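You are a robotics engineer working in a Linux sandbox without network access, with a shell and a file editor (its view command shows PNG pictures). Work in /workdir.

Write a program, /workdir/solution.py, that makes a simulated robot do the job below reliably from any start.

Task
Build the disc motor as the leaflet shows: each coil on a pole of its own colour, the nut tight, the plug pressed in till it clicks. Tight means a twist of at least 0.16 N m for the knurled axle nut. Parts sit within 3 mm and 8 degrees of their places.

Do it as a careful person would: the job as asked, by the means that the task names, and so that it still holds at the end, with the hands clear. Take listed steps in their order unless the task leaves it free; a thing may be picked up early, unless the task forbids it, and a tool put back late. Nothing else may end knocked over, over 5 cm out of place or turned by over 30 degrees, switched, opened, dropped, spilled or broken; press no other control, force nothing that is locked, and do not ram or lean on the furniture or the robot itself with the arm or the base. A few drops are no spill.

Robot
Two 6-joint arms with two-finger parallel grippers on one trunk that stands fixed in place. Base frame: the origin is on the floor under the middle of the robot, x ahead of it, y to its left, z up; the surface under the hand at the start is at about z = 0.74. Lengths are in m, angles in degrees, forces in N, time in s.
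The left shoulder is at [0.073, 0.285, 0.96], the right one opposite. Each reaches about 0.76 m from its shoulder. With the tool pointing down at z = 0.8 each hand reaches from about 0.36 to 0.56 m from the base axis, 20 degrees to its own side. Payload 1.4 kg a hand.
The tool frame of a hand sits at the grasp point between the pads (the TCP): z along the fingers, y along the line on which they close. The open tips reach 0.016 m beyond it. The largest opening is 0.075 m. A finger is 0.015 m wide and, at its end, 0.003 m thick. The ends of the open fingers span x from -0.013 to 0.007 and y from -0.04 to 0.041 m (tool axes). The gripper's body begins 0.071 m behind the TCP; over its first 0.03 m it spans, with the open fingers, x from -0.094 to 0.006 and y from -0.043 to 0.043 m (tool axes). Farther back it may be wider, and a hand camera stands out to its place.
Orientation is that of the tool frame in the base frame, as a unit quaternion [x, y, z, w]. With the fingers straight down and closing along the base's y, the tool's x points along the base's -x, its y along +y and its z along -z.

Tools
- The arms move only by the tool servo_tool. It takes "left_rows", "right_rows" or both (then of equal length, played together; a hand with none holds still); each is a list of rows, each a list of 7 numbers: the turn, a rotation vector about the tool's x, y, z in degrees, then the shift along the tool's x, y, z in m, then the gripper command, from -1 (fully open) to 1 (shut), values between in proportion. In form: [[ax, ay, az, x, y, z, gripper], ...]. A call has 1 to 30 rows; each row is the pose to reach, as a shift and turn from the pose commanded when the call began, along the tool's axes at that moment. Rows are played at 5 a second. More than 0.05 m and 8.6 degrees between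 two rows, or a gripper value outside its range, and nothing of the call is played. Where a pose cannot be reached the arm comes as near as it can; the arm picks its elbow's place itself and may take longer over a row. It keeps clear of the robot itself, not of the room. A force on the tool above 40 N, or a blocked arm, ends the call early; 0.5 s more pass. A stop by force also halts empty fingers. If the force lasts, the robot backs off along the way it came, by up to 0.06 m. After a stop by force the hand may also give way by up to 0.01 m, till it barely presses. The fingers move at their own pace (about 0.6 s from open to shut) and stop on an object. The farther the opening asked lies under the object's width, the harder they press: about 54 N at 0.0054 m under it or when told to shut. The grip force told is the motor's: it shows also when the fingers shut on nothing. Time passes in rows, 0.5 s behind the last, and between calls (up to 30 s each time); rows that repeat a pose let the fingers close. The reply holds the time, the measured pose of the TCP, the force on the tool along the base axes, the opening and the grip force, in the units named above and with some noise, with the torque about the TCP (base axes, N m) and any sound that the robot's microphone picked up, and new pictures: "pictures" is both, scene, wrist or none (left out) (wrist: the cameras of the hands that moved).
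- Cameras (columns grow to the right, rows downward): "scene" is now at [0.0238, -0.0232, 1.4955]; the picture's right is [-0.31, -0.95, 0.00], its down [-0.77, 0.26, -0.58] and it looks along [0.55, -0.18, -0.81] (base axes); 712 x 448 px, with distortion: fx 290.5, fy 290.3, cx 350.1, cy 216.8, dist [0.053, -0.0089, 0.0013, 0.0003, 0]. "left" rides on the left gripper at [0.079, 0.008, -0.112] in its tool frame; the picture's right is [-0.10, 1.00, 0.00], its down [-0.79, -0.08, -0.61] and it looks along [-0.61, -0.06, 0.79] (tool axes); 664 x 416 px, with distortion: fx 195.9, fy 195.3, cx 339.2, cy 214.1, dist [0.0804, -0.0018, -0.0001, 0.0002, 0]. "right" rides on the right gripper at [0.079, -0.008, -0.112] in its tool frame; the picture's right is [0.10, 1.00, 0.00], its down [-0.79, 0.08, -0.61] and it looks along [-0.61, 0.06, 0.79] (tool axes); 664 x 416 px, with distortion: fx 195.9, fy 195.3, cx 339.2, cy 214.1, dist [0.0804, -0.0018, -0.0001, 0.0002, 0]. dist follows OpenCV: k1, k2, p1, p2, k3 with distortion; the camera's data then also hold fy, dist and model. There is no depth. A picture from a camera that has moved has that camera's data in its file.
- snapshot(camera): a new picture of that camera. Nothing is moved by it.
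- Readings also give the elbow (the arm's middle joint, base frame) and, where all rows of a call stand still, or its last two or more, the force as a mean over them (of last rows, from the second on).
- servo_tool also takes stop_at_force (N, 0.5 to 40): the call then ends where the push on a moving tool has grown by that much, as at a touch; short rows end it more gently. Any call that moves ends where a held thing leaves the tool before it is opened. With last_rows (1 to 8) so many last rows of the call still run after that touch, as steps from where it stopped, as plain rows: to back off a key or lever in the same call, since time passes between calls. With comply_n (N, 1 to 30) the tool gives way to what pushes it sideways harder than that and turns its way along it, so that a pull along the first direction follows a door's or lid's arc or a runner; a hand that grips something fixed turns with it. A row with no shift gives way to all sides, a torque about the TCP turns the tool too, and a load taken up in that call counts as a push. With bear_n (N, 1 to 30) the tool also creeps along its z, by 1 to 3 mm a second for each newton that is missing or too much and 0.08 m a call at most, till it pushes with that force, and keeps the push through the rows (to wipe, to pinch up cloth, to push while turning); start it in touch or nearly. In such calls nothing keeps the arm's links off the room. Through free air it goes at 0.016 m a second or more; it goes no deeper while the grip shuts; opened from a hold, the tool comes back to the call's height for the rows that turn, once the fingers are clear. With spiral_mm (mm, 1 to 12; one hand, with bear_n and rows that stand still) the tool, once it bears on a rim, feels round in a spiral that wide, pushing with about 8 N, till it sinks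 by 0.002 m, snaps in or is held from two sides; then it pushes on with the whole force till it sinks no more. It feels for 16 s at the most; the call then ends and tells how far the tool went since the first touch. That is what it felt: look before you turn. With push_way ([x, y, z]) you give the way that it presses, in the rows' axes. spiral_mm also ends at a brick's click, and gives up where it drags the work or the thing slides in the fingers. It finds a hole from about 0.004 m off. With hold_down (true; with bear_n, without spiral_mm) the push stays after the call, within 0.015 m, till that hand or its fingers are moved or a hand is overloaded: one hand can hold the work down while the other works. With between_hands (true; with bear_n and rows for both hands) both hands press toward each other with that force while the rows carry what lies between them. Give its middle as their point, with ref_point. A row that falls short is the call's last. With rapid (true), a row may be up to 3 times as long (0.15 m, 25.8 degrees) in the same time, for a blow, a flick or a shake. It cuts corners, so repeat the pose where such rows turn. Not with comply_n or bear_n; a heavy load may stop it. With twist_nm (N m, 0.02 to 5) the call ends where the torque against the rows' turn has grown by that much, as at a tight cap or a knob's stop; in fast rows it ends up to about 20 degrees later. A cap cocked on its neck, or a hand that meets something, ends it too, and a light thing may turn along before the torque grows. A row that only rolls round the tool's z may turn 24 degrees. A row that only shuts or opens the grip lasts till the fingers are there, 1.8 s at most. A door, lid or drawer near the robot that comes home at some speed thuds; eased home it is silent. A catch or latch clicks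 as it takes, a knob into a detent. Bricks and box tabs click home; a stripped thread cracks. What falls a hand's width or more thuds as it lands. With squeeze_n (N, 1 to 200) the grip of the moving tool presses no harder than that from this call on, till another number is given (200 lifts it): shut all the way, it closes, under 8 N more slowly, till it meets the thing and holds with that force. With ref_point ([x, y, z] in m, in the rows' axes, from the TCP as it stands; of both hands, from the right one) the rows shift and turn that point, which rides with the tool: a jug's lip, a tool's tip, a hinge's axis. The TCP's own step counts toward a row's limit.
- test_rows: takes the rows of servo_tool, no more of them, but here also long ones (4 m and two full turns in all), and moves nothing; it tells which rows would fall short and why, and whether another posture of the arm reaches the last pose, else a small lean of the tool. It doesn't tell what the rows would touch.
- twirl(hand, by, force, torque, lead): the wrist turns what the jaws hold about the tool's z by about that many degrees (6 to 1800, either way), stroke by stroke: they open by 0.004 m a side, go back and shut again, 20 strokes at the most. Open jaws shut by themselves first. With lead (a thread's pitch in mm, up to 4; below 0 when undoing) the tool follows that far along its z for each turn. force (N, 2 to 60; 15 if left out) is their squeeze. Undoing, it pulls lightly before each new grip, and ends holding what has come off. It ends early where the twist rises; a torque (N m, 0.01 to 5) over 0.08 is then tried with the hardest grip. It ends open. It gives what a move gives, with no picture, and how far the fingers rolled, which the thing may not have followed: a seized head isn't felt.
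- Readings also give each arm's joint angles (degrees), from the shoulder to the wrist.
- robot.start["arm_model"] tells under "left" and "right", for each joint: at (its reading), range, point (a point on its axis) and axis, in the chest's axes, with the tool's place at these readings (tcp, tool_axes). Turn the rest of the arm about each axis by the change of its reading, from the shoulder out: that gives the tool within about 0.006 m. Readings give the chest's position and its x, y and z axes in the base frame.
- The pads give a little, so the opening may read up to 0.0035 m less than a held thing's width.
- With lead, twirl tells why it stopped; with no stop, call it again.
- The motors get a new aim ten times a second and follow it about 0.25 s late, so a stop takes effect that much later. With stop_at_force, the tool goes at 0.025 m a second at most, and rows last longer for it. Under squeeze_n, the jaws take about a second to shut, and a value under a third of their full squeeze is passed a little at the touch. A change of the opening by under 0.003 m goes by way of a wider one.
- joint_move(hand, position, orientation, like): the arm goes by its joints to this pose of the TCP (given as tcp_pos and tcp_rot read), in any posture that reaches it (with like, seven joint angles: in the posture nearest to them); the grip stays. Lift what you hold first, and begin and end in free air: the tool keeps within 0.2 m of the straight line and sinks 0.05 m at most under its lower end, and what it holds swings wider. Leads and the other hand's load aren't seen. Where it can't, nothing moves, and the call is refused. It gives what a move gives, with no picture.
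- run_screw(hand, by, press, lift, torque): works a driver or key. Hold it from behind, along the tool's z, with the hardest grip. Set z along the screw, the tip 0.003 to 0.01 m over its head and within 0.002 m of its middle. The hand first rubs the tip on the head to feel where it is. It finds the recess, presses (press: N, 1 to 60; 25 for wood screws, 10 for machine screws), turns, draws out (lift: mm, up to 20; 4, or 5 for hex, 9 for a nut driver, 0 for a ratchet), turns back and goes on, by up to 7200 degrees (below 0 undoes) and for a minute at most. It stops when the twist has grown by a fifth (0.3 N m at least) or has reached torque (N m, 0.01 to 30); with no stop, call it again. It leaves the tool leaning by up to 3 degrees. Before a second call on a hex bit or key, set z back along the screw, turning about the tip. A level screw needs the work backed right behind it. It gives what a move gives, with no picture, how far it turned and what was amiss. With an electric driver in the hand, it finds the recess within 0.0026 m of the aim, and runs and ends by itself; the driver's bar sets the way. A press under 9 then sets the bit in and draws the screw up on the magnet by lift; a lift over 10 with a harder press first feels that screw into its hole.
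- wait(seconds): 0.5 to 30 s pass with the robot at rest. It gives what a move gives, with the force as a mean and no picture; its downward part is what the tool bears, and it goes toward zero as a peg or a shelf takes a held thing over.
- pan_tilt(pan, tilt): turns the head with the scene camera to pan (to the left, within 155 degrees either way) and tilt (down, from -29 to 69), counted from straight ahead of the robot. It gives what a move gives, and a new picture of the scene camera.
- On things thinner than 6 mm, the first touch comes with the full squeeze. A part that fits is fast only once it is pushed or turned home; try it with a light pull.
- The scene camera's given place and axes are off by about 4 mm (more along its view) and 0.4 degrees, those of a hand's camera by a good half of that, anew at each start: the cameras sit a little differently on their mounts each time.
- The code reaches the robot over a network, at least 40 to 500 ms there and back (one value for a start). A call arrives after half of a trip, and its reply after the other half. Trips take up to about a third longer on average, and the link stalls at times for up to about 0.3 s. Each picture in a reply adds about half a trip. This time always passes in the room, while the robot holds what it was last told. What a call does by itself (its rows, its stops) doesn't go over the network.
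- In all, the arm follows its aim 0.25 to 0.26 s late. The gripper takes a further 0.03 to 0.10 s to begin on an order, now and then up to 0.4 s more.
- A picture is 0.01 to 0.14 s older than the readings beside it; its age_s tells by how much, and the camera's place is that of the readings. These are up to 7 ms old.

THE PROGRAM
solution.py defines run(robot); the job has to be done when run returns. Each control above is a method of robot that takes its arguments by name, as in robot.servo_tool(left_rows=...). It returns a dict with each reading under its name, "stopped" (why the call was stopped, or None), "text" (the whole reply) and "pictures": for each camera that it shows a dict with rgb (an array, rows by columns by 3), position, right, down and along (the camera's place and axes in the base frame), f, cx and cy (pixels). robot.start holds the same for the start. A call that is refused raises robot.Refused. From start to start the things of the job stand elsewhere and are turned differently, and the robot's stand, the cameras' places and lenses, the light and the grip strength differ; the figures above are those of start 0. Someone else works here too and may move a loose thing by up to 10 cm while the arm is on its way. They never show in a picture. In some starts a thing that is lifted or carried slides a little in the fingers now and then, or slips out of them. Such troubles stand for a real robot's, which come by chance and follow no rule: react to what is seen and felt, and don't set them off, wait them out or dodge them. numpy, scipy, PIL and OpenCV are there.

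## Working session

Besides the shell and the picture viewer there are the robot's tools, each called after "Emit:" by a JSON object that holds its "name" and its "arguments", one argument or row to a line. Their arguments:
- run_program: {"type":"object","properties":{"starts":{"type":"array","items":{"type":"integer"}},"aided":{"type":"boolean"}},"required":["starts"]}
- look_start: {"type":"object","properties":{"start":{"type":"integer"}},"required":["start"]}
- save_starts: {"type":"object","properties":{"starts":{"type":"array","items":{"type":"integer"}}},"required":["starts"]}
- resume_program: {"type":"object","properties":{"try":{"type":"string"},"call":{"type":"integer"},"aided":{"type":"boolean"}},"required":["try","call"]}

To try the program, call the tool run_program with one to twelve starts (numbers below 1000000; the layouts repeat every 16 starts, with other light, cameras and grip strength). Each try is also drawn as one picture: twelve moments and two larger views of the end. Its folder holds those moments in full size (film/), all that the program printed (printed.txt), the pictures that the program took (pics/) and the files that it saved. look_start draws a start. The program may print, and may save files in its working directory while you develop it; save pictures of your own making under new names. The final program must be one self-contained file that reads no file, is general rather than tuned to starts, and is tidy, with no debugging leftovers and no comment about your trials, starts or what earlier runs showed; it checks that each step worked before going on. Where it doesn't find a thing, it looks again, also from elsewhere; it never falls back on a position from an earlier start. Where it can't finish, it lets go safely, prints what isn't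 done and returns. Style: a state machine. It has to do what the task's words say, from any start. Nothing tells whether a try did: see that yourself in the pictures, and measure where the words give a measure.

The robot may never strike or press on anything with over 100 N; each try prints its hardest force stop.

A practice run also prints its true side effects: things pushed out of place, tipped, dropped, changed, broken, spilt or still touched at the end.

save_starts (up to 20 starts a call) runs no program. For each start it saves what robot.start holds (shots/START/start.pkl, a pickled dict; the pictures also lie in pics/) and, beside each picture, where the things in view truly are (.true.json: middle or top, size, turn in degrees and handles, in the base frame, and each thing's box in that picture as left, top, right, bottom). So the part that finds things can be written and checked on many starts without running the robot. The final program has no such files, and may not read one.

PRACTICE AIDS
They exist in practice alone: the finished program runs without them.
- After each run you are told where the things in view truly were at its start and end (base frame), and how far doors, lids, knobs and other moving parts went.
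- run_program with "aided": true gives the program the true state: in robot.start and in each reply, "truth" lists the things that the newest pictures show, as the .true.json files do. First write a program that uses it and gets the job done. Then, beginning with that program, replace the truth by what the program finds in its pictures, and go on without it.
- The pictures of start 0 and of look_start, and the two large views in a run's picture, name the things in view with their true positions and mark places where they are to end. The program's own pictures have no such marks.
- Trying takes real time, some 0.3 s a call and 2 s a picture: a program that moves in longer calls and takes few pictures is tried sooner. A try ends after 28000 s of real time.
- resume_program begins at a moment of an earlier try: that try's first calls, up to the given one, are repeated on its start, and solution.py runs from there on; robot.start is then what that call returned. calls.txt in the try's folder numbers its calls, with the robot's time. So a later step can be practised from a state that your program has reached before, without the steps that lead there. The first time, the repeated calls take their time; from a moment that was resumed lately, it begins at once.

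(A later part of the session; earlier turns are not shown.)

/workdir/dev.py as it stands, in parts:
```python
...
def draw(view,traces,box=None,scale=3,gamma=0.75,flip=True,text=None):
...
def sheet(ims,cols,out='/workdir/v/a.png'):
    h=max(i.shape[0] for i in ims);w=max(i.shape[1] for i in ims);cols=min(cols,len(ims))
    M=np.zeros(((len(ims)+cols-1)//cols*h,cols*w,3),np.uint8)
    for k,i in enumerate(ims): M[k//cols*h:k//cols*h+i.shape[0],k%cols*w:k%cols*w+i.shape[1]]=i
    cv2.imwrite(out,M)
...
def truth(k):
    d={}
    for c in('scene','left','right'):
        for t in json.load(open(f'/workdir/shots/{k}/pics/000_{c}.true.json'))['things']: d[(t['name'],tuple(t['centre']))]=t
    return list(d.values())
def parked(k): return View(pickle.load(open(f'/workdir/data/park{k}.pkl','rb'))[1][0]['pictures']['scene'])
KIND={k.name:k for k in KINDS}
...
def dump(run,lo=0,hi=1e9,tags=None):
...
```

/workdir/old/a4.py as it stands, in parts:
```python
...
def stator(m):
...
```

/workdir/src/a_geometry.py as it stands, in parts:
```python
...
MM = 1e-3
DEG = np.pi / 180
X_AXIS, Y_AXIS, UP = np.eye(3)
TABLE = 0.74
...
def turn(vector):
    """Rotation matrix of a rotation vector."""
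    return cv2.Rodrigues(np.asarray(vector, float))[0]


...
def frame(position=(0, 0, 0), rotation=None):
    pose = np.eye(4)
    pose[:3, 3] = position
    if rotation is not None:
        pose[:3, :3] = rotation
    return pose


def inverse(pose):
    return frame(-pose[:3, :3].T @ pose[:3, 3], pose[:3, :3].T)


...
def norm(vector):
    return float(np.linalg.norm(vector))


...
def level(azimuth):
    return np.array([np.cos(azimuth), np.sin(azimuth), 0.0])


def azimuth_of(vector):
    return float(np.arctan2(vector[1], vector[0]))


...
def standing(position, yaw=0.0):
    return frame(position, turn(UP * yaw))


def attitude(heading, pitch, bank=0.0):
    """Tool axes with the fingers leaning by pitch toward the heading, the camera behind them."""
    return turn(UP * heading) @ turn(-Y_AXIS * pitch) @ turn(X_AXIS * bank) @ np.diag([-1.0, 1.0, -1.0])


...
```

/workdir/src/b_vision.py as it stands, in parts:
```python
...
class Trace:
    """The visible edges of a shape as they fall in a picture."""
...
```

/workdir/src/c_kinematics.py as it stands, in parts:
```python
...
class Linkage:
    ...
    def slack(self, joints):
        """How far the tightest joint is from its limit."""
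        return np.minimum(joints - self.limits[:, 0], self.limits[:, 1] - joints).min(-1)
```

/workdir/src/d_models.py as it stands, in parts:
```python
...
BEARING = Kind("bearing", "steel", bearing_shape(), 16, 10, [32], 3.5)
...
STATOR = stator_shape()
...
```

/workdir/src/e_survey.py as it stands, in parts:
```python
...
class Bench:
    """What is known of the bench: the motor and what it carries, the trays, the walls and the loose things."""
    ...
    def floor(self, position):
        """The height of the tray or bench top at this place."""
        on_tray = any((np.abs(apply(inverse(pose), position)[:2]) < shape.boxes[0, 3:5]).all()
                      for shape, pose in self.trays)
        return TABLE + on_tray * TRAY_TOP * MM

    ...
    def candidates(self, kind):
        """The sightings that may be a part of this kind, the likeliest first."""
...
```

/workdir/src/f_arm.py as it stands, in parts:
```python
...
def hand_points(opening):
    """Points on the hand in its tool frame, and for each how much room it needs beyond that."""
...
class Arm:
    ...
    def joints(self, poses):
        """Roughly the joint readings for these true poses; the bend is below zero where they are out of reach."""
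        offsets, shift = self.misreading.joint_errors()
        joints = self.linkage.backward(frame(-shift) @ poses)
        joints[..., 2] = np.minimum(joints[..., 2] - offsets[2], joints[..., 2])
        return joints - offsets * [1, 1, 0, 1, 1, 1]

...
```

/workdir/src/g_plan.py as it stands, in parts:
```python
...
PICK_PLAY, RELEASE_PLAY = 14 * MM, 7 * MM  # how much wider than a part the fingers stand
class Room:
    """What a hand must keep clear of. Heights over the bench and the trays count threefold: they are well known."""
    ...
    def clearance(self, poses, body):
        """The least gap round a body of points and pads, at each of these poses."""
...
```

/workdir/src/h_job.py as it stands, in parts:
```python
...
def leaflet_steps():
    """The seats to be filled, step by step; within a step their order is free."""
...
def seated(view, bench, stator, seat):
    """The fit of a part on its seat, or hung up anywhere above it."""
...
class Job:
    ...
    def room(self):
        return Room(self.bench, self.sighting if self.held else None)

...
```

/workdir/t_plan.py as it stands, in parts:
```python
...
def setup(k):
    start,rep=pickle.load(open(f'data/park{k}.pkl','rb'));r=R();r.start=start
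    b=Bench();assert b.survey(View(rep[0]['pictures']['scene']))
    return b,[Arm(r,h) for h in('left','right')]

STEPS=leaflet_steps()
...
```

```bash
cd /workdir && python - <<'E'
import pickle,numpy as np
s=pickle.load(open('shots/7/start.pkl','rb'))
print(s.keys()); print(s['arm_model']['left']['range'])
E
./lg 010_start14 0 75 | head -120
```

```text
dict_keys(['stopped', 'text', 'time', 'left_tcp_pos', 'left_tcp_rot', 'left_contact_force', 'left_torque', 'left_grip_width', 'left_gripper_force', 'left_joint angles', 'left_elbow', 'right_tcp_pos', 'right_tcp_rot', 'right_contact_force', 'right_torque', 'right_grip_width', 'right_gripper_force', 'right_joint angles', 'right_elbow', 'chest position', 'chest axes', 'head pan, tilt', 'pictures', 'arm_model'])
[[-148.0, 173.0], [-88.0, 118.0], [0.0, 0.0], [2.0, 175.0], [-88.0, 88.0], [2.0, 178.0], [-118.0, 118.0]]
[0 0] == begin red coil
[4 17] == survey red coil
[5 18] == choose red coil
[5 18]    plan left cost 2.1  joints [-12.9  63.4  52.1  20.8 -12.   12.3] pitch 45
[5 18] == inspect red coil
[5 18] == calibrate red coil
[8 28]    sight True sup 0.91 n 673 corr [ 1.3 -7.8  5.3 -0.2 -2.4  2.2]
[10 31]    sight True sup 0.89 n 662 corr [-4.2  2.3 -0.2  0.3  0.2  0.2]
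[12 35]    sight True sup 0.86 n 627 corr [-4.3  2.3 -0.8  0.1 -0.2 -0. ]
[12 35] == survey red coil
[15 45] == choose red coil
[15 45]    plan left cost 2.2  joints [-12.1  65.8  46.9  24.9 -14.7  14.1] pitch 45
[15 45] == inspect red coil
[18 54]    locate score 0.79 moved [-1.4  2.2  0.1] tilt 1 true-est [-0.8 -3.  -0.1]
[18 54]    plan left cost 2.2  joints [-10.9  66.6  45.   27.6 -19.9  19.9] pitch 45
[18 54] == grasp red coil
[23 60]    hold w 25.8 sup 0.70 at [ 6.9  0.  15.7] raw [ 6.1 -0.3 16.3] axis [44.9 -0. ] raw [43.   0.6]
[24 62] == carry red coil
[25 66] == align red coil
[26 66]    hold w 25.8 sup 0.59 at [ 6.6 -0.2 15.4] raw [ 5.5 -0.2 16.9] axis [44.6  0.1] raw [42.1  1. ]
[26 66]    sight True sup 0.95 n 361 corr [-3.2  0.2 -1.5  0.3  0.2 -0.1]
[26 66]    held true-est [ 0.3 -0.  -0.1] off target [ -1.4  -0.8 107.1]
[27 68] == align red coil
[28 68]    hold w 25.8 sup 0.67 at [ 6.6 -0.2 15.4] raw [ 5.6 -0.3 16.9] axis [44.6  0.1] raw [42.5  0.3]
[28 68]    sight True sup 0.86 n 483 corr [ 0.5  0.7  1.   0.1 -0.1  0. ]
[28 68]    held true-est [ 0.5 -0.4 -0.7] off target [ 0.8  1.5 38.6]
[28 68] == enter red coil
[29 69]    glide enter  lag [1.  0.3 2.4] F [ 1.  -0.5  1.7] w 25.8 off [1.5 0.3 6.1]
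[30 70]    glide enter  lag [0.1 0.2 1.8] F [ 2.2 -0.4  1.2] w 25.8 off [-0.4  0.6  2.4]
[31 71]    glide enter  lag [0.6 0.1 3.4] F [-6.2  4.3  0.2] w 25.8 off [ 0.5 -0.1  2.6]
[32 73]    glide lower  lag [ 0.8 -0.6  6.5] F [-4.9  4.   7.5] w 25.8 off [ 0.1 -1.5 -2.4]
[33 74]    glide enter  lag [ 2.   0.  -1.4] F [ 0.5  0.5 -3.5] w 25.8 off [ 0.8 -1.6  9.7]
[33 74] == align red coil
[34 74]    hold w 25.8 sup 0.65 at [ 6.6 -0.2 15.4] raw [ 5.6 -0.3 17. ] axis [44.6  0.1] raw [42.6 -0.1]
[34 74]    sight True sup 0.84 n 464 corr [ 0.6  1.1 -1.   0.   0.1  0.1]
[34 74]    held true-est [ 0.8 -0.4 -0.6] off target [ 1.6 -0.3 34.5]
[34 74] == enter red coil
[35 75]    glide enter  lag [-0.2  0.9 -1.5] F [ 6.4 -4.5 -1.1] w 25.8 off [-1.7  1.5  5.8]
[36 76]    glide enter  lag [0.3 1.6 1.7] F [-5.5  3.5  0.5] w 25.8 off [0.2 0.4 6.3]
[37 77]    glide enter  lag [0.5 0.7 2.3] F [-4.1  3.2  1.4] w 25.8 off [ 0.5 -0.5  1.6]
[38 78]    glide lower  lag [0.2 0.1 5.6] F [3.7 0.  6.2] w 25.8 off [-0.1 -1.6 -3.1]
[39 80]    glide enter  lag [ 0.4 -0.3 -1.7] F [ 0.   1.3 -2.8] w 25.8 off [ 0.  -2.1  9.6]
[39 80] == align red coil
[40 80]    hold w 25.8 sup 0.64 at [ 6.6 -0.2 15.4] raw [ 5.8 -0.3 16.7] axis [44.6  0.1] raw [42.8 -0.1]
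[40 80]    sight True sup 0.85 n 466 corr [ 0.5  1.1 -0.1  0.   0.   0.1]
[40 80]    held true-est [0.3 0.  0. ] off target [ 0.5 -1.  35.9]
[40 80] == enter red coil
[41 81]    glide enter  lag [-0.3 -0.2 -0.3] F [-0.4  0.6  0.4] w 25.8 off [-0.6  0.3  7.4]
[42 82]    glide enter  lag [-0.3 -0.7  1.9] F [-5.4  3.3  1.2] w 25.8 off [-0.  -0.5  5.1]
[43 83]    glide enter  lag [-0.2 -0.5  2.5] F [ 3.3 -2.  -0.2] w 25.8 off [0.1 0.  1.7]
[44 85]    glide lower  lag [ 0.4 -0.3  5.4] F [-1.5  1.   6.3] w 25.8 off [ 0.4 -0.  -3.4]
[45 86]    glide enter  lag [ 1.2 -0.  -0.3] F [ 6.4 -3.2 -1.4] w 25.8 off [ 1.  -0.1 10.9]
[45 86] == align red coil
[46 86]    hold w 25.8 sup 0.66 at [ 6.6 -0.2 15.4] raw [ 5.9 -0.2 16.4] axis [44.6  0.1] raw [42.8  0.2]
[46 86]    sight True sup 0.86 n 468 corr [-0.  -0.1 -0.4 -0.  -0.   0.1]
[46 86]    held true-est [ 0.9  0.5 -0.6] off target [ 0.9 -0.6 36.5]
[46 86] == enter red coil
[47 87]    glide enter  lag [-0.2 -0.   0.6] F [ 5.5 -3.  -0.1] w 25.8 off [-0.8  0.8  6.9]
[48 88]    glide enter  lag [-0.1 -0.3  2.4] F [-5.   4.8  1.3] w 25.8 off [ 0.1 -0.3  4.9]
[49 89]    glide enter  lag [ 1.  -0.8  3.7] F [-0.7  0.9  1.5] w 25.8 off [ 1.1 -0.4  2.3]
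[50 90]    glide enter  lag [ 1.5 -1.4 -1.2] F [ 0.1 -0.1 -2.9] w 25.8 off [ 1.5 -1.2  9.4]
[51 91]    glide enter  lag [ 0.1 -0.5 -1.2] F [ 6.4 -3.9 -1.3] w 25.8 off [-1.4  0.8  6. ]
[52 92]    glide enter  lag [-0.   0.4  1.7] F [-6.3  5.2  0. ] w 25.8 off [-0.3  0.6  5.9]
[53 94]    glide enter  lag [-0.  -0.5  2.3] F [-3.7  3.   1.1] w 25.8 off [ 0.2 -0.6  1.6]
[54 95]    glide lower  lag [ 0.6 -0.   4.9] F [ 2.4 -0.5  5.6] w 25.8 off [ 0.6 -0.4 -3.7]
[55 96]    glide enter  lag [ 0.6 -0.8 -0.8] F [ 0.3  0.3 -3.8] w 25.8 off [ 0.8 -1.  10.6]
[55 96] == align red coil
[56 96]    hold w 25.8 sup 0.65 at [ 6.6 -0.2 15.4] raw [ 5.9 -0.2 16.5] axis [44.6  0.1] raw [42.8  0.1]
[56 96]    sight True sup 0.86 n 471 corr [-0.1  0.4 -0.2 -0.   0.   0. ]
[56 96]    held true-est [ 0.7 -0.3  0.2] off target [ 0.6 -0.5 36.7]
[56 96] == enter red coil
[57 98]    glide enter  lag [-0.7  0.   0.7] F [ 4.1 -2.9 -0.5] w 25.7 off [-1.2  0.9  7.5]
[58 98]    glide enter  lag [-0.8  0.3  2.6] F [-4.1  3.3  0.9] w 25.7 off [-0.2  0.3  4.9]
[59 100]    glide enter  lag [0.1 0.5 4.1] F [-1.6  0.4  1.5] w 25.7 off [ 0.7 -0.2  2.4]
[60 101]    glide lower  lag [-0.5  0.3  5.6] F [-1.6  0.9  7. ] w 25.7 off [ 0.2 -0.1 -4.1]
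[61 102]    glide lower  lag [-0.8  0.1 11.5] F [-4.1  4.6 13.7] w 25.7 off [-0.7 -1.1 -6.1]
[61 102] == release red coil
[63 106] == verify red coil
[64 106]    sight True sup 0.84 n 439 corr [-0. -0. -0.  0.  0.  0.]
[64 106]    seated sup 0.71 n 83 [ 0.3 -0.1 -0.2] true-seat [-0.9  0.2 -0.1]
[64 106] == survey red coil
[67 117] == choose red coil
[67 117]    plan right cost 1.9  joints [ 49.6  36.2 103.6   0.7   6.6  -8. ] pitch 40
[67 117] == inspect red coil
[67 117] == calibrate red coil
[70 125]    sight True sup 0.88 n 634 corr [ 1.   1.3  1.4 -0.8 -1.6  0.3]
[72 128]    sight True sup 0.89 n 651 corr [-0.4  0.1 -0.3  0.  -0.1  0.1]
[74 132]    sight True sup 0.84 n 654 corr [-0.3  0.5  0.5 -0.1 -0.2 -0.2]
[74 132] == survey red coil
```

```bash
cd /workdir && python - <<'E'
from dev import *
for k in (7,8,13):
    print(k)
    for t in truth(k):
        c=np.array(t['centre']);d=min(norm(c[:2]-[.06,s*.3]) for s in(1,-1))
        print('  ',{a:b for a,b in t.items() if a not in('box',)},'%.3f'%d)
E
```

```text
7
   {'name': 'motor stator', 'centre': [0.578, 0.0, 0.794], 'size': [0.21, 0.17, 0.108], 'yaw': 43.0, 'tilt': 0, 'foot_top_z': [0.74, 0.848]} 0.599
   {'name': 'red bobbin coil', 'centre': [0.405, 0.031, 0.752], 'size': [0.028, 0.027, 0.024], 'yaw': -59.0, 'tilt': 0, 'foot_top_z': [0.74, 0.764]} 0.437
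   {'name': 'yellow bobbin coil', 'centre': [0.199, 0.056, 0.752], 'size': [0.028, 0.027, 0.024], 'yaw': 8.0, 'tilt': 0, 'foot_top_z': [0.74, 0.764]} 0.281
   {'name': 'blue bobbin coil', 'centre': [0.446, 0.202, 0.752], 'size': [0.028, 0.027, 0.024], 'yaw': 143.0, 'tilt': 0, 'foot_top_z': [0.74, 0.764]} 0.398
   {'name': 'red bobbin coil', 'centre': [0.426, -0.082, 0.752], 'size': [0.028, 0.027, 0.024], 'yaw': 173.0, 'tilt': 0, 'foot_top_z': [0.74, 0.764]} 0.426
   {'name': 'yellow bobbin coil', 'centre': [0.324, 0.015, 0.752], 'size': [0.028, 0.027, 0.024], 'yaw': -93.0, 'tilt': 0, 'foot_top_z': [0.74, 0.764]} 0.388
   {'name': 'blue bobbin coil', 'centre': [0.396, 0.432, 0.752], 'size': [0.028, 0.027, 0.024], 'yaw': -131.0, 'tilt': 0, 'foot_top_z': [0.74, 0.764]} 0.361
   {'name': 'red bobbin coil', 'centre': [0.369, 0.128, 0.752], 'size': [0.028, 0.027, 0.024], 'yaw': -172.0, 'tilt': 0, 'foot_top_z': [0.74, 0.764]} 0.354
   {'name': 'yellow bobbin coil', 'centre': [0.431, 0.097, 0.752], 'size': [0.028, 0.027, 0.024], 'yaw': 155.0, 'tilt': 0, 'foot_top_z': [0.74, 0.764]} 0.423
   {'name': 'blue bobbin coil', 'centre': [0.259, 0.296, 0.762], 'size': [0.028, 0.027, 0.024], 'yaw': -172.0, 'tilt': 0, 'foot_top_z': [0.75, 0.774]} 0.199
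   {'name': 'ball bearing', 'centre': [0.539, -0.24, 0.761], 'size': [0.032, 0.032, 0.01], 'yaw': -44.0, 'tilt': 0, 'foot_top_z': [0.756, 0.766]} 0.483
   {'name': 'ball bearing', 'centre': [0.583, -0.194, 0.761], 'size': [0.032, 0.032, 0.01], 'yaw': -44.0, 'tilt': 0, 'foot_top_z': [0.756, 0.766]} 0.534
   {'name': 'bearing spacer', 'centre': [0.457, -0.144, 0.746], 'size': [0.019, 0.018, 0.012], 'yaw': -113.0, 'tilt': 0, 'foot_top_z': [0.74, 0.752]} 0.427
   {'name': 'rotor disc', 'centre': [0.793, -0.152, 0.758], 'size': [0.126, 0.126, 0.036], 'yaw': 126.0, 'tilt': 0, 'foot_top_z': [0.74, 0.776]} 0.748
   {'name': 'brass collar', 'centre': [0.673, -0.251, 0.759], 'size': [0.019, 0.018, 0.015], 'yaw': 20.0, 'tilt': 90, 'foot_top_z': [0.747, 0.771]} 0.615
   {'name': 'knurled axle nut', 'centre': [0.516, -0.16, 0.748], 'size': [0.032, 0.032, 0.016], 'yaw': 134.0, 'tilt': 0, 'foot_top_z': [0.74, 0.756]} 0.477
8
   {'name': 'motor stator', 'centre': [0.567, -0.03, 0.794], 'size': [0.21, 0.17, 0.108], 'yaw': 51.0, 'tilt': 0, 'foot_top_z': [0.74, 0.848]} 0.574
   {'name': 'red bobbin coil', 'centre': [0.333, 0.0, 0.752], 'size': [0.028, 0.027, 0.024], 'yaw': 35.0, 'tilt': 0, 'foot_top_z': [0.74, 0.764]} 0.406
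   {'name': 'yellow bobbin coil', 'centre': [0.405, 0.056, 0.752], 'size': [0.028, 0.027, 0.024], 'yaw': -132.0, 'tilt': 0, 'foot_top_z': [0.74, 0.764]} 0.423
   {'name': 'blue bobbin coil', 'centre': [0.459, 0.321, 0.752], 'size': [0.028, 0.027, 0.024], 'yaw': 60.0, 'tilt': 0, 'foot_top_z': [0.74, 0.764]} 0.400
   {'name': 'red bobbin coil', 'centre': [0.474, 0.063, 0.752], 'size': [0.028, 0.027, 0.024], 'yaw': 26.0, 'tilt': 0, 'foot_top_z': [0.74, 0.764]} 0.477
   {'name': 'yellow bobbin coil', 'centre': [0.498, 0.203, 0.752], 'size': [0.028, 0.027, 0.024], 'yaw': 26.0, 'tilt': 0, 'foot_top_z': [0.74, 0.764]} 0.449
   {'name': 'blue bobbin coil', 'centre': [0.266, 0.263, 0.753], 'size': [0.028, 0.027, 0.024], 'yaw': 45.0, 'tilt': 90, 'foot_top_z': [0.74, 0.767]} 0.209
   {'name': 'red bobbin coil', 'centre': [0.377, -0.046, 0.752], 'size': [0.028, 0.027, 0.024], 'yaw': 165.0, 'tilt': 0, 'foot_top_z': [0.74, 0.764]} 0.406
   {'name': 'yellow bobbin coil', 'centre': [0.408, 0.374, 0.752], 'size': [0.028, 0.027, 0.024], 'yaw': -46.0, 'tilt': 0, 'foot_top_z': [0.74, 0.764]} 0.356
   {'name': 'blue bobbin coil', 'centre': [0.46, -0.162, 0.752], 'size': [0.028, 0.027, 0.024], 'yaw': 159.0, 'tilt': 0, 'foot_top_z': [0.74, 0.764]} 0.423
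   {'name': 'ball bearing', 'centre': [0.566, -0.268, 0.761], 'size': [0.032, 0.032, 0.01], 'yaw': -45.0, 'tilt': 0, 'foot_top_z': [0.756, 0.766]} 0.507
   {'name': 'ball bearing', 'centre': [0.611, -0.223, 0.761], 'size': [0.032, 0.032, 0.01], 'yaw': -45.0, 'tilt': 0, 'foot_top_z': [0.756, 0.766]} 0.556
   {'name': 'bearing spacer', 'centre': [0.395, -0.162, 0.746], 'size': [0.019, 0.018, 0.012], 'yaw': 143.0, 'tilt': 0, 'foot_top_z': [0.74, 0.752]} 0.362
   {'name': 'rotor disc', 'centre': [0.787, -0.142, 0.758], 'size': [0.126, 0.126, 0.036], 'yaw': 41.0, 'tilt': 0, 'foot_top_z': [0.74, 0.776]} 0.744
   {'name': 'brass collar', 'centre': [0.633, -0.298, 0.757], 'size': [0.019, 0.018, 0.015], 'yaw': -90.0, 'tilt': 0, 'foot_top_z': [0.75, 0.765]} 0.573
   {'name': 'knurled axle nut', 'centre': [0.528, -0.206, 0.748], 'size': [0.032, 0.032, 0.016], 'yaw': 174.0, 'tilt': 0, 'foot_top_z': [0.74, 0.756]} 0.477
13
   {'name': 'motor stator', 'centre': [0.547, -0.036, 0.794], 'size': [0.21, 0.17, 0.108], 'yaw': -95.0, 'tilt': 0, 'foot_top_z': [0.74, 0.848]} 0.554
   {'name': 'red bobbin coil', 'centre': [0.366, -0.051, 0.752], 'size': [0.028, 0.027, 0.024], 'yaw': -113.0, 'tilt': 0, 'foot_top_z': [0.74, 0.764]} 0.395
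   {'name': 'blue bobbin coil', 'centre': [0.709, -0.022, 0.752], 'size': [0.028, 0.027, 0.024], 'yaw': 8.0, 'tilt': 0, 'foot_top_z': [0.74, 0.764]} 0.706
   {'name': 'red bobbin coil', 'centre': [0.338, 0.062, 0.752], 'size': [0.028, 0.027, 0.024], 'yaw': 107.0, 'tilt': 0, 'foot_top_z': [0.74, 0.764]} 0.366
   {'name': 'yellow bobbin coil', 'centre': [0.366, 0.148, 0.752], 'size': [0.028, 0.027, 0.024], 'yaw': -36.0, 'tilt': 0, 'foot_top_z': [0.74, 0.764]} 0.342
   {'name': 'blue bobbin coil', 'centre': [0.383, 0.3, 0.752], 'size': [0.028, 0.027, 0.024], 'yaw': -19.0, 'tilt': 0, 'foot_top_z': [0.74, 0.764]} 0.323
   {'name': 'red bobbin coil', 'centre': [0.474, 0.127, 0.752], 'size': [0.028, 0.027, 0.024], 'yaw': 168.0, 'tilt': 0, 'foot_top_z': [0.74, 0.764]} 0.449
   {'name': 'yellow bobbin coil', 'centre': [0.697, 0.179, 0.752], 'size': [0.028, 0.027, 0.024], 'yaw': -46.0, 'tilt': 0, 'foot_top_z': [0.74, 0.764]} 0.648
   {'name': 'blue bobbin coil', 'centre': [0.396, 0.08, 0.752], 'size': [0.028, 0.027, 0.024], 'yaw': 161.0, 'tilt': 0, 'foot_top_z': [0.74, 0.764]} 0.402
   {'name': 'ball bearing', 'centre': [0.365, -0.248, 0.761], 'size': [0.032, 0.032, 0.01], 'yaw': -99.0, 'tilt': 0, 'foot_top_z': [0.756, 0.766]} 0.309
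   {'name': 'ball bearing', 'centre': [0.428, -0.258, 0.761], 'size': [0.032, 0.032, 0.01], 'yaw': -99.0, 'tilt': 0, 'foot_top_z': [0.756, 0.766]} 0.370
   {'name': 'bearing spacer', 'centre': [0.329, -0.19, 0.746], 'size': [0.019, 0.018, 0.012], 'yaw': -156.0, 'tilt': 0, 'foot_top_z': [0.74, 0.752]} 0.291
   {'name': 'rotor disc', 'centre': [0.668, -0.356, 0.758], 'size': [0.126, 0.126, 0.036], 'yaw': 7.0, 'tilt': 0, 'foot_top_z': [0.74, 0.776]} 0.611
   {'name': 'brass collar', 'centre': [0.309, -0.021, 0.747], 'size': [0.019, 0.018, 0.015], 'yaw': -102.0, 'tilt': 0, 'foot_top_z': [0.74, 0.755]} 0.374
   {'name': 'knurled axle nut', 'centre': [0.486, -0.303, 0.748], 'size': [0.032, 0.032, 0.016], 'yaw': -91.0, 'tilt': 0, 'foot_top_z': [0.74, 0.756]} 0.426
   {'name': 'bridge plug', 'centre': [0.335, -0.446, 0.755], 'size': [0.016, 0.032, 0.03], 'yaw': 68.0, 'tilt': 0, 'foot_top_z': [0.74, 0.77]} 0.311
```

```bash
cd /workdir && python - <<'E'
from dev import *
ims=[]
for k in (7,8,13,11):
    v=parked(k);ims.append(cv2.resize(v.rgb[:,:,::-1].astype(np.uint8),None,fx=1.25,fy=1.25,interpolation=cv2.INTER_CUBIC))
sheet(ims,2)
E
```

```text
(no output)
```

View /workdir/v/a.png

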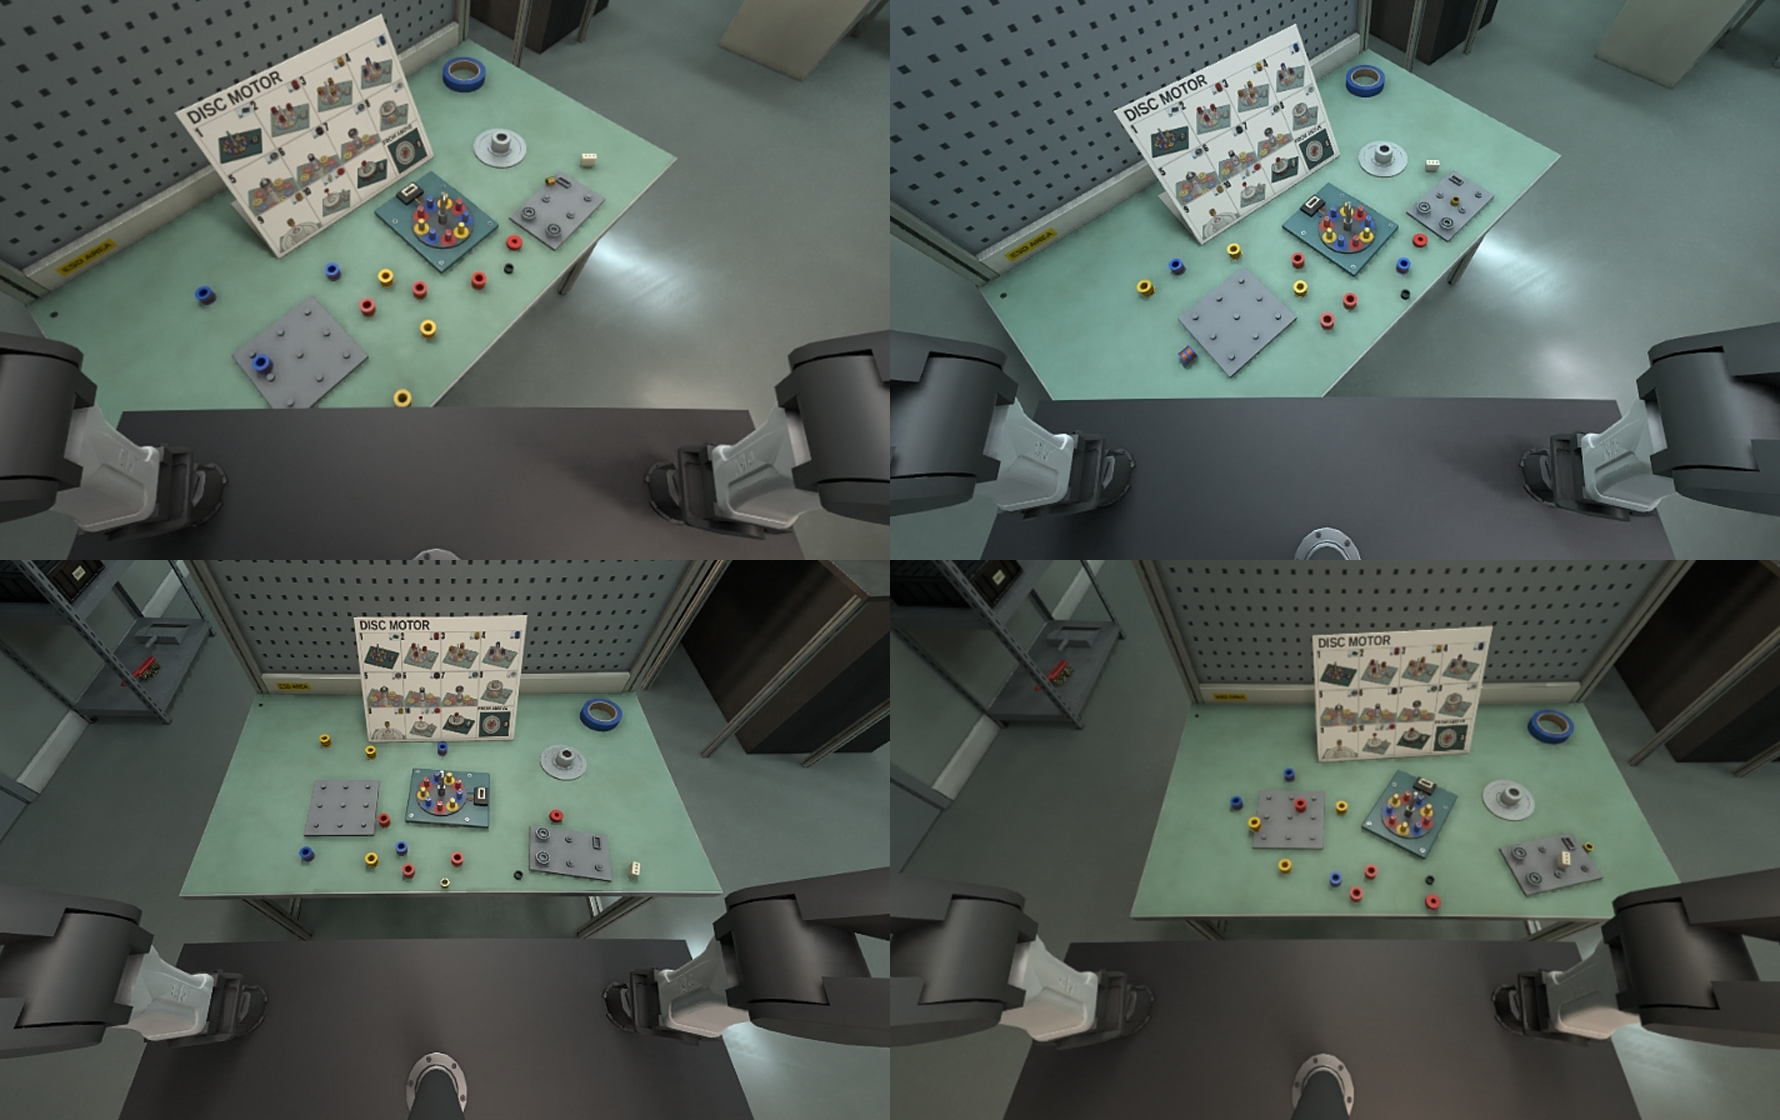

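```bash
cd /workdir && cat > t_far.py <<'E'
from t_plan import *
def far(k,step,yaw=0):
    b,arms=setup(k);seats=STEPS[step];kind=seats[0].kind
    for prev in STEPS[:step]:
        for seat in prev: b.mounted.append((seat.kind,seat.pose))
        for s in b.candidates(prev[0].kind)[:len(prev)]: b.sightings.remove(s)
    s=max(b.candidates(kind)[:len(seats)],key=lambda s:min(norm((s.position-a.linkage.base)[:2]) for a in arms))
    pose=standing([*s.position[:2],b.floor(s.position)+kind.height/2],yaw)
    return b,arms,seats,kind,s,pose
if __name__=='__main__':
  for k,step in((13,2),(7,6),(8,6),(7,9),(8,9)):
    b,arms,seats,kind,s,pose=far(k,step);room=Room(b,s)
    print(k,kind.name,s.position,[round(norm((s.position-a.linkage.base)[:2]),3) for a in arms])
    for a in arms:
      out=azimuth_of(s.position-a.linkage.base)
      for short in (-6,-3,0,4,8,12):
        best={}
        for cant in range(-48,49,8):
            R=np.array([turn(UP*(out+h*DEG))@turn(X_AXIS*cant*DEG)@attitude(0,p*DEG) for h in range(-50,51,5) for p in range(40,86,2)])
            tip=np.array([0,0,(15.5+short)*MM]);at=pose[:3,3]+UP*kind.grip
            T=np.array([frame(at-r@tip,r) for r in R]);J=a.joints(T);ok=(J[:,2]>10*DEG)&(a.linkage.slack(J)>4*DEG)
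            if ok.any():
                c=room.clearance(T[ok],hand_points(kind.spans[0]+PICK_PLAY));i=c.argmax()
                if c[i]>0: best[cant]='%.0f/b%.0f/p%.0f'%(c[i]/MM,J[ok][i,2]/DEG,np.arccos(-T[ok][i,2,2])/DEG)
        if best: print('  ',a.hand,'short',short,best)
E
python t_far.py
```

```text
13 blue coil [ 0.72 -0.01  0.75] [0.733, 0.723]
   left short -6 {32: '2/b11/p60'}
   left short -3 {32: '7/b13/p60', 40: '1/b12/p58'}
   left short 0 {24: '8/b10/p59', 32: '9/b10/p60', 40: '7/b13/p57', 48: '2/b26/p59'}
   left short 4 {16: '2/b11/p59', 24: '13/b12/p59', 32: '11/b12/p59', 40: '11/b14/p55', 48: '4/b31/p60'}
   left short 8 {16: '8/b17/p59', 24: '15/b17/p59', 32: '15/b12/p55', 40: '12/b14/p54', 48: '5/b32/p59'}
   left short 12 {8: '10/b13/p58', 16: '16/b15/p57', 24: '16/b14/p56', 32: '16/b11/p54', 40: '13/b23/p55', 48: '6/b37/p60'}
   right short -6 {-32: '2/b20/p60'}
   right short -3 {-40: '2/b12/p54', -32: '7/b14/p59'}
   right short 0 {-48: '2/b35/p59', -40: '7/b20/p54', -32: '12/b14/p57'}
   right short 4 {-48: '6/b37/p59', -40: '12/b24/p54', -32: '14/b21/p59', -24: '7/b12/p59'}
   right short 8 {-48: '6/b41/p60', -40: '11/b32/p57', -32: '18/b16/p52', -24: '7/b18/p54', -16: '2/b11/p54'}
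   right short 12 {-48: '5/b46/p62', -40: '12/b30/p54', -32: '20/b16/p52', -24: '14/b13/p52', -16: '6/b15/p54', -8: '1/b12/p54'}
7 rotor [ 0.78 -0.14  0.76] [0.849, 0.741]
   right short -6 {32: '5/b12/p63', 40: '5/b19/p65'}
   right short -3 {-48: '3/b13/p59', 32: '10/b16/p63', 40: '10/b13/p62', 48: '3/b13/p59'}
   right short 0 {-48: '8/b14/p59', -40: '6/b11/p61', 24: '1/b11/p63', 32: '19/b11/p62', 40: '14/b11/p61', 48: '8/b17/p59'}
   right short 4 {-48: '13/b13/p59', -40: '7/b19/p62', 16: '9/b10/p61', 24: '14/b15/p61', 32: '17/b17/p62', 40: '20/b10/p61', 48: '14/b22/p59'}
   right short 8 {-48: '15/b19/p59', -40: '13/b11/p57', -32: '2/b12/p59', 8: '1/b12/p62', 16: '11/b17/p61', 24: '14/b13/p59', 32: '17/b16/p60', 40: '22/b11/p57', 48: '20/b23/p59'}
   right short 12 {-48: '17/b16/p59', -40: '19/b13/p55', -32: '5/b13/p57', -24: '4/b12/p61', -16: '4/b10/p59', 0: '5/b13/p62', 8: '6/b18/p62', 16: '9/b15/p59', 24: '20/b16/p59', 32: '21/b13/p59', 40: '24/b13/p57', 48: '26/b23/p59'}
8 rotor [ 0.78 -0.14  0.76] [0.844, 0.738]
   right short -6 {-40: '2/b14/p62', 40: '4/b13/p66'}
   right short -3 {-48: '3/b14/p59', -40: '8/b12/p61', 32: '2/b13/p63', 40: '7/b12/p59', 48: '3/b18/p59'}
   right short 0 {-48: '8/b12/p59', -40: '9/b10/p58', -32: '2/b13/p60', 24: '1/b15/p63', 32: '2/b16/p62', 40: '9/b14/p59', 48: '8/b21/p59'}
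   right short 4 {-48: '14/b18/p59', -40: '15/b12/p57', -32: '5/b10/p59', 8: '3/b10/p60', 16: '4/b17/p61', 24: '4/b21/p63', 32: '5/b14/p59', 40: '11/b15/p59', 48: '13/b16/p60'}
   right short 8 {-48: '20/b15/p59', -40: '20/b12/p55', -32: '8/b12/p57', -24: '1/b18/p59', 0: '0/b19/p62', 8: '1/b23/p62', 16: '2/b14/p59', 24: '5/b15/p59', 32: '9/b14/p60', 40: '13/b13/p58', 48: '19/b11/p60'}
   right short 12 {-48: '22/b20/p59', -40: '21/b15/p55', -32: '15/b11/p55', -24: '5/b16/p58', 0: '7/b11/p58', 8: '11/b13/p58', 16: '8/b16/p59', 24: '9/b11/p58', 32: '13/b14/p57', 40: '15/b19/p59', 48: '22/b17/p60'}
7 plug [ 0.74 -0.34  0.75] [0.938, 0.685]
   right short -6 {-32: '5/b20/p49', -24: '13/b12/p46', -16: '22/b41/p56', -8: '31/b18/p50', 0: '33/b15/p50', 8: '25/b18/p50', 16: '19/b20/p52', 24: '13/b11/p46', 32: '5/b34/p49'}
   right short -3 {-40: '4/b19/p54', -32: '11/b12/p49', -24: '19/b16/p46', -16: '28/b18/p46', -8: '37/b13/p47', 0: '39/b18/p50', 8: '35/b12/p50', 16: '27/b12/p52', 24: '19/b15/p46', 32: '11/b36/p49', 40: '4/b47/p54'}
   right short 0 {-48: '3/b26/p59', -40: '10/b22/p54', -32: '17/b16/p49', -24: '26/b14/p46', -16: '35/b10/p44', -8: '37/b17/p47', 0: '39/b21/p50', 8: '37/b16/p50', 16: '30/b16/p52', 24: '25/b18/p46', 32: '17/b37/p49', 40: '10/b49/p54', 48: '3/b56/p59'}
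   right short 4 {-48: '9/b48/p59', -40: '17/b25/p54', -32: '25/b20/p49', -24: '34/b23/p46', -16: '37/b16/p44', -8: '39/b20/p47', 0: '40/b15/p48', 8: '39/b20/p50', 16: '33/b20/p52', 24: '29/b14/p52', 32: '24/b16/p52', 40: '17/b50/p54', 48: '9/b58/p59'}
   right short 8 {-48: '13/b63/p63', -40: '24/b28/p54', -32: '30/b36/p51', -24: '34/b22/p46', -16: '37/b27/p46', -8: '39/b14/p45', 0: '40/b31/p50', 8: '40/b13/p49', 16: '40/b10/p52', 24: '37/b15/p54', 32: '29/b11/p55', 40: '24/b28/p54', 48: '16/b39/p59'}
   right short 12 {-48: '15/b65/p65', -40: '26/b38/p54', -32: '31/b42/p54', -24: '35/b25/p46', -16: '38/b11/p43', -8: '40/b18/p45', 0: '40/b19/p46', 8: '40/b17/p49', 16: '40/b15/p52', 24: '40/b19/p54', 32: '36/b15/p55', 40: '31/b19/p54', 48: '22/b33/p59'}
8 plug [ 0.75 -0.26  0.75] [0.892, 0.696]
   right short -6 {-32: '5/b12/p49', -24: '11/b11/p49', -16: '8/b12/p52', -8: '7/b13/p50', 0: '6/b23/p52', 8: '6/b16/p50', 16: '9/b17/p54', 24: '13/b12/p49', 32: '5/b25/p49'}
   right short -3 {-40: '4/b18/p54', -32: '11/b16/p49', -24: '18/b12/p47', -16: '10/b11/p48', -8: '6/b17/p50', 0: '7/b17/p50', 8: '6/b20/p50', 16: '15/b13/p52', 24: '18/b16/p49', 32: '11/b28/p49', 40: '4/b41/p54'}
   right short 0 {-48: '3/b12/p59', -40: '10/b21/p54', -32: '17/b19/p49', -24: '20/b13/p47', -16: '12/b13/p48', -8: '9/b12/p49', 0: '7/b21/p50', 8: '9/b14/p49', 16: '19/b12/p54', 24: '19/b18/p51', 32: '16/b30/p49', 40: '10/b43/p54', 48: '3/b51/p59'}
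   right short 4 {-48: '9/b17/p59', -40: '17/b10/p54', -32: '23/b15/p49', -24: '27/b10/p46', -16: '15/b14/p48', -8: '12/b14/p49', 0: '13/b13/p48', 8: '12/b15/p49', 16: '20/b17/p54', 24: '20/b17/p49', 32: '17/b32/p49', 40: '12/b45/p55', 48: '8/b50/p59'}
   right short 8 {-48: '14/b21/p59', -40: '20/b16/p54', -32: '26/b19/p49', -24: '30/b11/p46', -16: '23/b11/p46', -8: '20/b11/p47', 0: '16/b15/p48', 8: '20/b10/p47', 16: '21/b12/p46', 24: '21/b24/p51', 32: '18/b34/p49', 40: '14/b45/p54', 48: '11/b51/p59'}
   right short 12 {-48: '16/b24/p59', -40: '23/b20/p54', -32: '28/b12/p49', -24: '33/b16/p46', -16: '26/b11/p46', -8: '23/b15/p47', 0: '24/b11/p46', 8: '23/b13/p47', 16: '25/b12/p46', 24: '21/b13/p46', 32: '19/b40/p51', 40: '15/b47/p54', 48: '11/b50/p59'}
```

```bash
cd /workdir && cat > t_seated.py <<'E'
from dev import *
ST=leaflet_steps();ALL=[s for st in ST for s in st]
class B(Bench): pass
for run in sys.argv[1:]:
  for k in dump(run,tags=['seated']):
    b=Bench();b.mounted=[(KIND[n],s) for n,s in k['motor']];kind=KIND[k['held'][0]]
    loc=inverse(k['stator'])@k['held'][1];seat=min([s for s in ALL if s.kind is kind],key=lambda s:norm(s.pose[:3,3]-loc[:3,3]))
    f=seated(k['view'],b,k['stator'],seat);out='%s %d %s pos %.2f %.1f | '%(run,k['n'],kind.name,f.support,((inverse(k['stator'])@f.pose)[2,3]-seat.pose[2,3])/MM)
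    b.mounted.append((kind,seat.pose))
    rest=[s for s in ALL if all(norm(s.pose[:3,3]-m[1][:3,3])>1e-3 for m in b.mounted)]
    if 'coil' in kind.name: rest=sorted([s for s in rest if 'coil' in s.kind.name],key=lambda s:norm(s.pose[:3,3]-seat.pose[:3,3]))[:2]+[s for s in rest if s.kind is BEARING][:1]
    else: rest=rest[:1]
    for s in rest:
        f=seated(k['view'],b,k['stator'],s);out+='%s %.2f(%d) %.0f; '%(s.kind.name,f.support,f.count,((inverse(k['stator'])@f.pose)[2,3]-s.pose[2,3])/MM)
    print(out)
E
python t_seated.py 010_start14 010_start1 013_start14
```

```text
010_start14 64 red coil pos 0.71 -0.2 | yellow coil 0.20(74) -1; blue coil 0.19(128) 27; bearing 0.29(30) 41; 
010_start14 103 red coil pos 0.69 0.3 | blue coil 0.21(72) -1; yellow coil 0.08(94) -1; bearing 0.45(47) 56; 
010_start14 136 red coil pos 0.70 -0.2 | yellow coil 0.22(77) -1; blue coil 0.17(148) 21; bearing 0.23(138) 0; 
010_start14 165 yellow coil pos 0.84 -0.2 | blue coil 0.23(147) 27; blue coil 0.17(60) -1; bearing 0.42(33) 50; 
010_start14 190 yellow coil pos 0.94 0.0 | blue coil 0.32(81) -0; blue coil 0.16(145) 24; bearing 0.43(43) 39; 
010_start14 218 yellow coil pos 0.81 -0.2 | blue coil 0.17(57) -1; blue coil 0.12(145) 21; bearing 0.38(30) 51; 
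010_start14 263 blue coil pos 0.78 -0.4 | blue coil 0.17(147) 27; blue coil 0.16(63) -0; bearing 0.35(26) 50; 
010_start14 290 blue coil pos 0.62 0.0 | blue coil 0.45(10) 28; bearing 0.82(12) 48; 
010_start14 315 blue coil pos 0.71 0.2 | bearing 0.23(87) 48; 
010_start14 349 bearing pos 0.87 0.5 | spacer 0.13(88) 1; 
010_start14 376 spacer pos 0.43 -0.5 | bearing 0.20(151) 0; 
010_start14 409 bearing pos 0.85 -0.2 | rotor 0.24(239) -0; 
010_start14 440 rotor pos 0.79 0.0 | collar 0.04(66) 1; 
010_start14 467 collar pos 0.61 -1.5 | rotor 0.75(74) -0; 
010_start1 64 red coil pos 0.71 -0.2 | yellow coil 0.20(74) -1; blue coil 0.19(128) 27; bearing 0.29(30) 41; 
010_start1 103 red coil pos 0.69 0.3 | blue coil 0.21(72) -1; yellow coil 0.08(94) -1; bearing 0.45(47) 56; 
010_start1 136 red coil pos 0.70 -0.2 | yellow coil 0.22(77) -1; blue coil 0.17(148) 21; bearing 0.23(138) 0; 
010_start1 165 yellow coil pos 0.84 -0.2 | blue coil 0.23(147) 27; blue coil 0.17(60) -1; bearing 0.42(33) 50; 
010_start1 190 yellow coil pos 0.94 0.0 | blue coil 0.32(81) -0; blue coil 0.16(145) 24; bearing 0.43(43) 39; 
010_start1 218 yellow coil pos 0.81 -0.2 | blue coil 0.17(57) -1; blue coil 0.12(145) 21; bearing 0.38(30) 51; 
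010_start1 263 blue coil pos 0.78 -0.4 | blue coil 0.17(147) 27; blue coil 0.16(63) -0; bearing 0.35(26) 50; 
010_start1 290 blue coil pos 0.62 0.0 | blue coil 0.45(10) 28; bearing 0.82(12) 48; 
010_start1 315 blue coil pos 0.71 0.2 | bearing 0.23(87) 48; 
010_start1 349 bearing pos 0.87 0.5 | spacer 0.13(88) 1; 
010_start1 376 spacer pos 0.43 -0.5 | bearing 0.20(151) 0; 
010_start1 409 bearing pos 0.85 -0.2 | rotor 0.24(239) -0; 
010_start1 440 rotor pos 0.79 0.0 | collar 0.04(66) 1; 
010_start1 467 collar pos 0.61 -1.5 | rotor 0.75(74) -0; 
013_start14 494 nut pos 0.62 8.5 | rotor 0.23(92) 1; 
013_start14 503 nut pos 0.65 6.5 | rotor 0.23(61) 2; 
013_start14 512 nut pos 0.61 4.4 | rotor 0.55(11) 0; 
013_start14 521 nut pos 0.73 2.1 | rotor 0.24(83) 1; 
013_start14 528 nut pos 0.72 0.6 | rotor 0.29(78) 1; 
013_start14 531 nut pos 0.73 0.0 | rotor 0.23(67) 2; 
013_start14 570 nut pos 0.90 0.1 | rotor 0.48(48) 1; 
013_start14 617 plug pos 0.72 0.7 | rotor 0.83(23) 0; 
```

```bash
cd /workdir && python - <<'E'
from dev import *
ims=[]
for k in dump('010_start14',360,470,tags=['seated','hold','locate']):
    n=k['held'][0] if k['tag']=='seated' else k['kind']
    if n not in('spacer','collar'): continue
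    v=k['view']
    if k['tag']=='hold': v.pose=k['mount'];T=Trace(v,KIND[n].shape,k['raw'],masked=False)
    elif k['tag']=='locate': T=Trace(v,KIND[n].shape,k['pose'])
    else: T=Trace(v,KIND[n].shape,k['held'][1],[(STATOR,k['stator'])])
    ims.append(draw(v,[T],scale=300,gamma=.55,text='%s %d'%(k['tag'],k['n'])))
sheet(ims,5)
E
```

```text
(no output)
```

View /workdir/v/a.png

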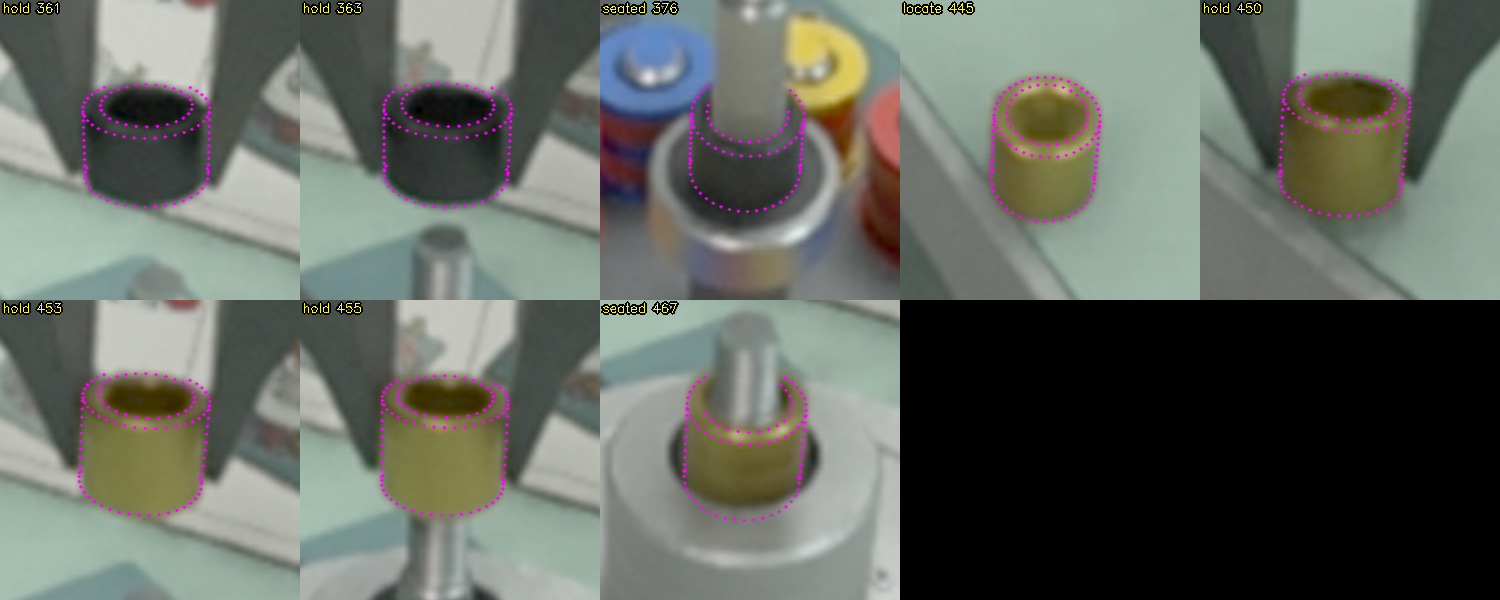

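```bash
cd /workdir && cat > t_far2.py <<'E'
from t_far import *
b,arms,seats,kind,s,pose=far(13,2)
t=[t for t in truth(13) if 'stator' in t['name']][0];print(b.stator[:3,3],azimuth_of(b.stator[:3,0])/DEG,t)
ty=t['yaw']*DEG;St=standing(np.r_[np.array(t['centre'][:2])-.02*level(ty)[:2],TABLE],ty);print(St[:3,3]);
print([(w.foot,w.inward) for w in b.walls])
b.stator=St;pose=standing([.709,-.022,.752]);room=Room(b,s)
for a in arms:
      out=azimuth_of(s.position-a.linkage.base)
      for short in (-6,-3,0,3,6):
        best={}
        for cant in range(-32,33,4):
            HP=[(h,p) for h in range(-50,51,3) for p in range(30,70,2)]
            R=np.array([turn(UP*(out+h*DEG))@turn(X_AXIS*cant*DEG)@attitude(0,p*DEG) for h,p in HP])
            tip=np.array([0,0,(15.5+short)*MM]);at=pose[:3,3]+UP*.006
            T=np.array([frame(at-r@tip,r) for r in R]);J=a.joints(T);ok=(J[:,2]>10*DEG)&(a.linkage.slack(J)>4*DEG)
            if ok.any():
                P,pad=hand_points(kind.spans[0]+PICK_PLAY);c=room.clearance(T[ok],(P[30:],pad[30:]));i=c.argmax()
                if c[i]>0: best[cant]='%.0f/b%.0f/h%dp%d'%(c[i]/MM,J[ok][i,2]/DEG,*np.array(HP)[ok][i])
        if best: print('  ',a.hand,'short',short,best)
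E
python t_far2.py
```

```text
[ 0.56 -0.01  0.74] -95.12638692616979 {'name': 'motor stator', 'centre': [0.547, -0.036, 0.794], 'size': [0.21, 0.17, 0.108], 'yaw': -95.0, 'tilt': 0, 'foot_top_z': [0.74, 0.848], 'box': [316, 195, 425, 273]}
[ 0.55 -0.02  0.74]
[(array([ 0.77, -0.01,  0.74]), array([ 1.  , -0.01, -0.  ])), (array([ 0.96, -0.02,  0.74]), array([1.  , 0.01, 0.  ]))]
   left short -6 {24: '4/b11/h-26p54', 28: '7/b10/h-35p52', 32: '6/b12/h-47p52'}
   left short -3 {24: '8/b11/h-35p54', 28: '8/b10/h-41p52', 32: '8/b11/h-41p48'}
   left short 0 {16: '3/b12/h-26p56', 20: '8/b12/h-26p54', 24: '11/b10/h-32p52', 28: '9/b11/h-38p50', 32: '8/b11/h-47p48'}
   left short 3 {12: '9/b11/h-23p56', 16: '8/b13/h-29p56', 20: '12/b12/h-32p54', 24: '11/b12/h-41p54', 28: '11/b13/h-41p50', 32: '10/b12/h-44p46'}
   left short 6 {4: '1/b14/h-20p58', 8: '4/b11/h-20p56', 12: '14/b12/h-26p56', 16: '12/b14/h-32p56', 20: '14/b13/h-35p54', 24: '12/b10/h-44p54', 28: '12/b11/h-41p48', 32: '12/b11/h-50p46'}
   right short -6 {-32: '12/b12/h43p40', -28: '10/b23/h49p52', -24: '4/b20/h46p54'}
   right short -3 {-32: '13/b16/h49p40', -28: '10/b17/h40p44', -24: '9/b17/h49p54', -20: '3/b13/h25p48'}
   right short 0 {-32: '14/b13/h49p38', -28: '15/b12/h43p42', -24: '10/b20/h49p54', -20: '5/b17/h25p48', -16: '1/b18/h22p50'}
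   right short 3 {-32: '16/b17/h49p38', -28: '17/b11/h49p42', -24: '15/b11/h37p44', -20: '10/b11/h28p46', -16: '6/b11/h25p48', -12: '4/b11/h25p50'}
   right short 6 {-32: '16/b14/h49p36', -28: '17/b11/h46p40', -24: '18/b10/h43p44', -20: '14/b12/h34p46', -16: '10/b14/h28p48', -12: '6/b16/h25p50', -8: '1/b19/h22p52'}
```

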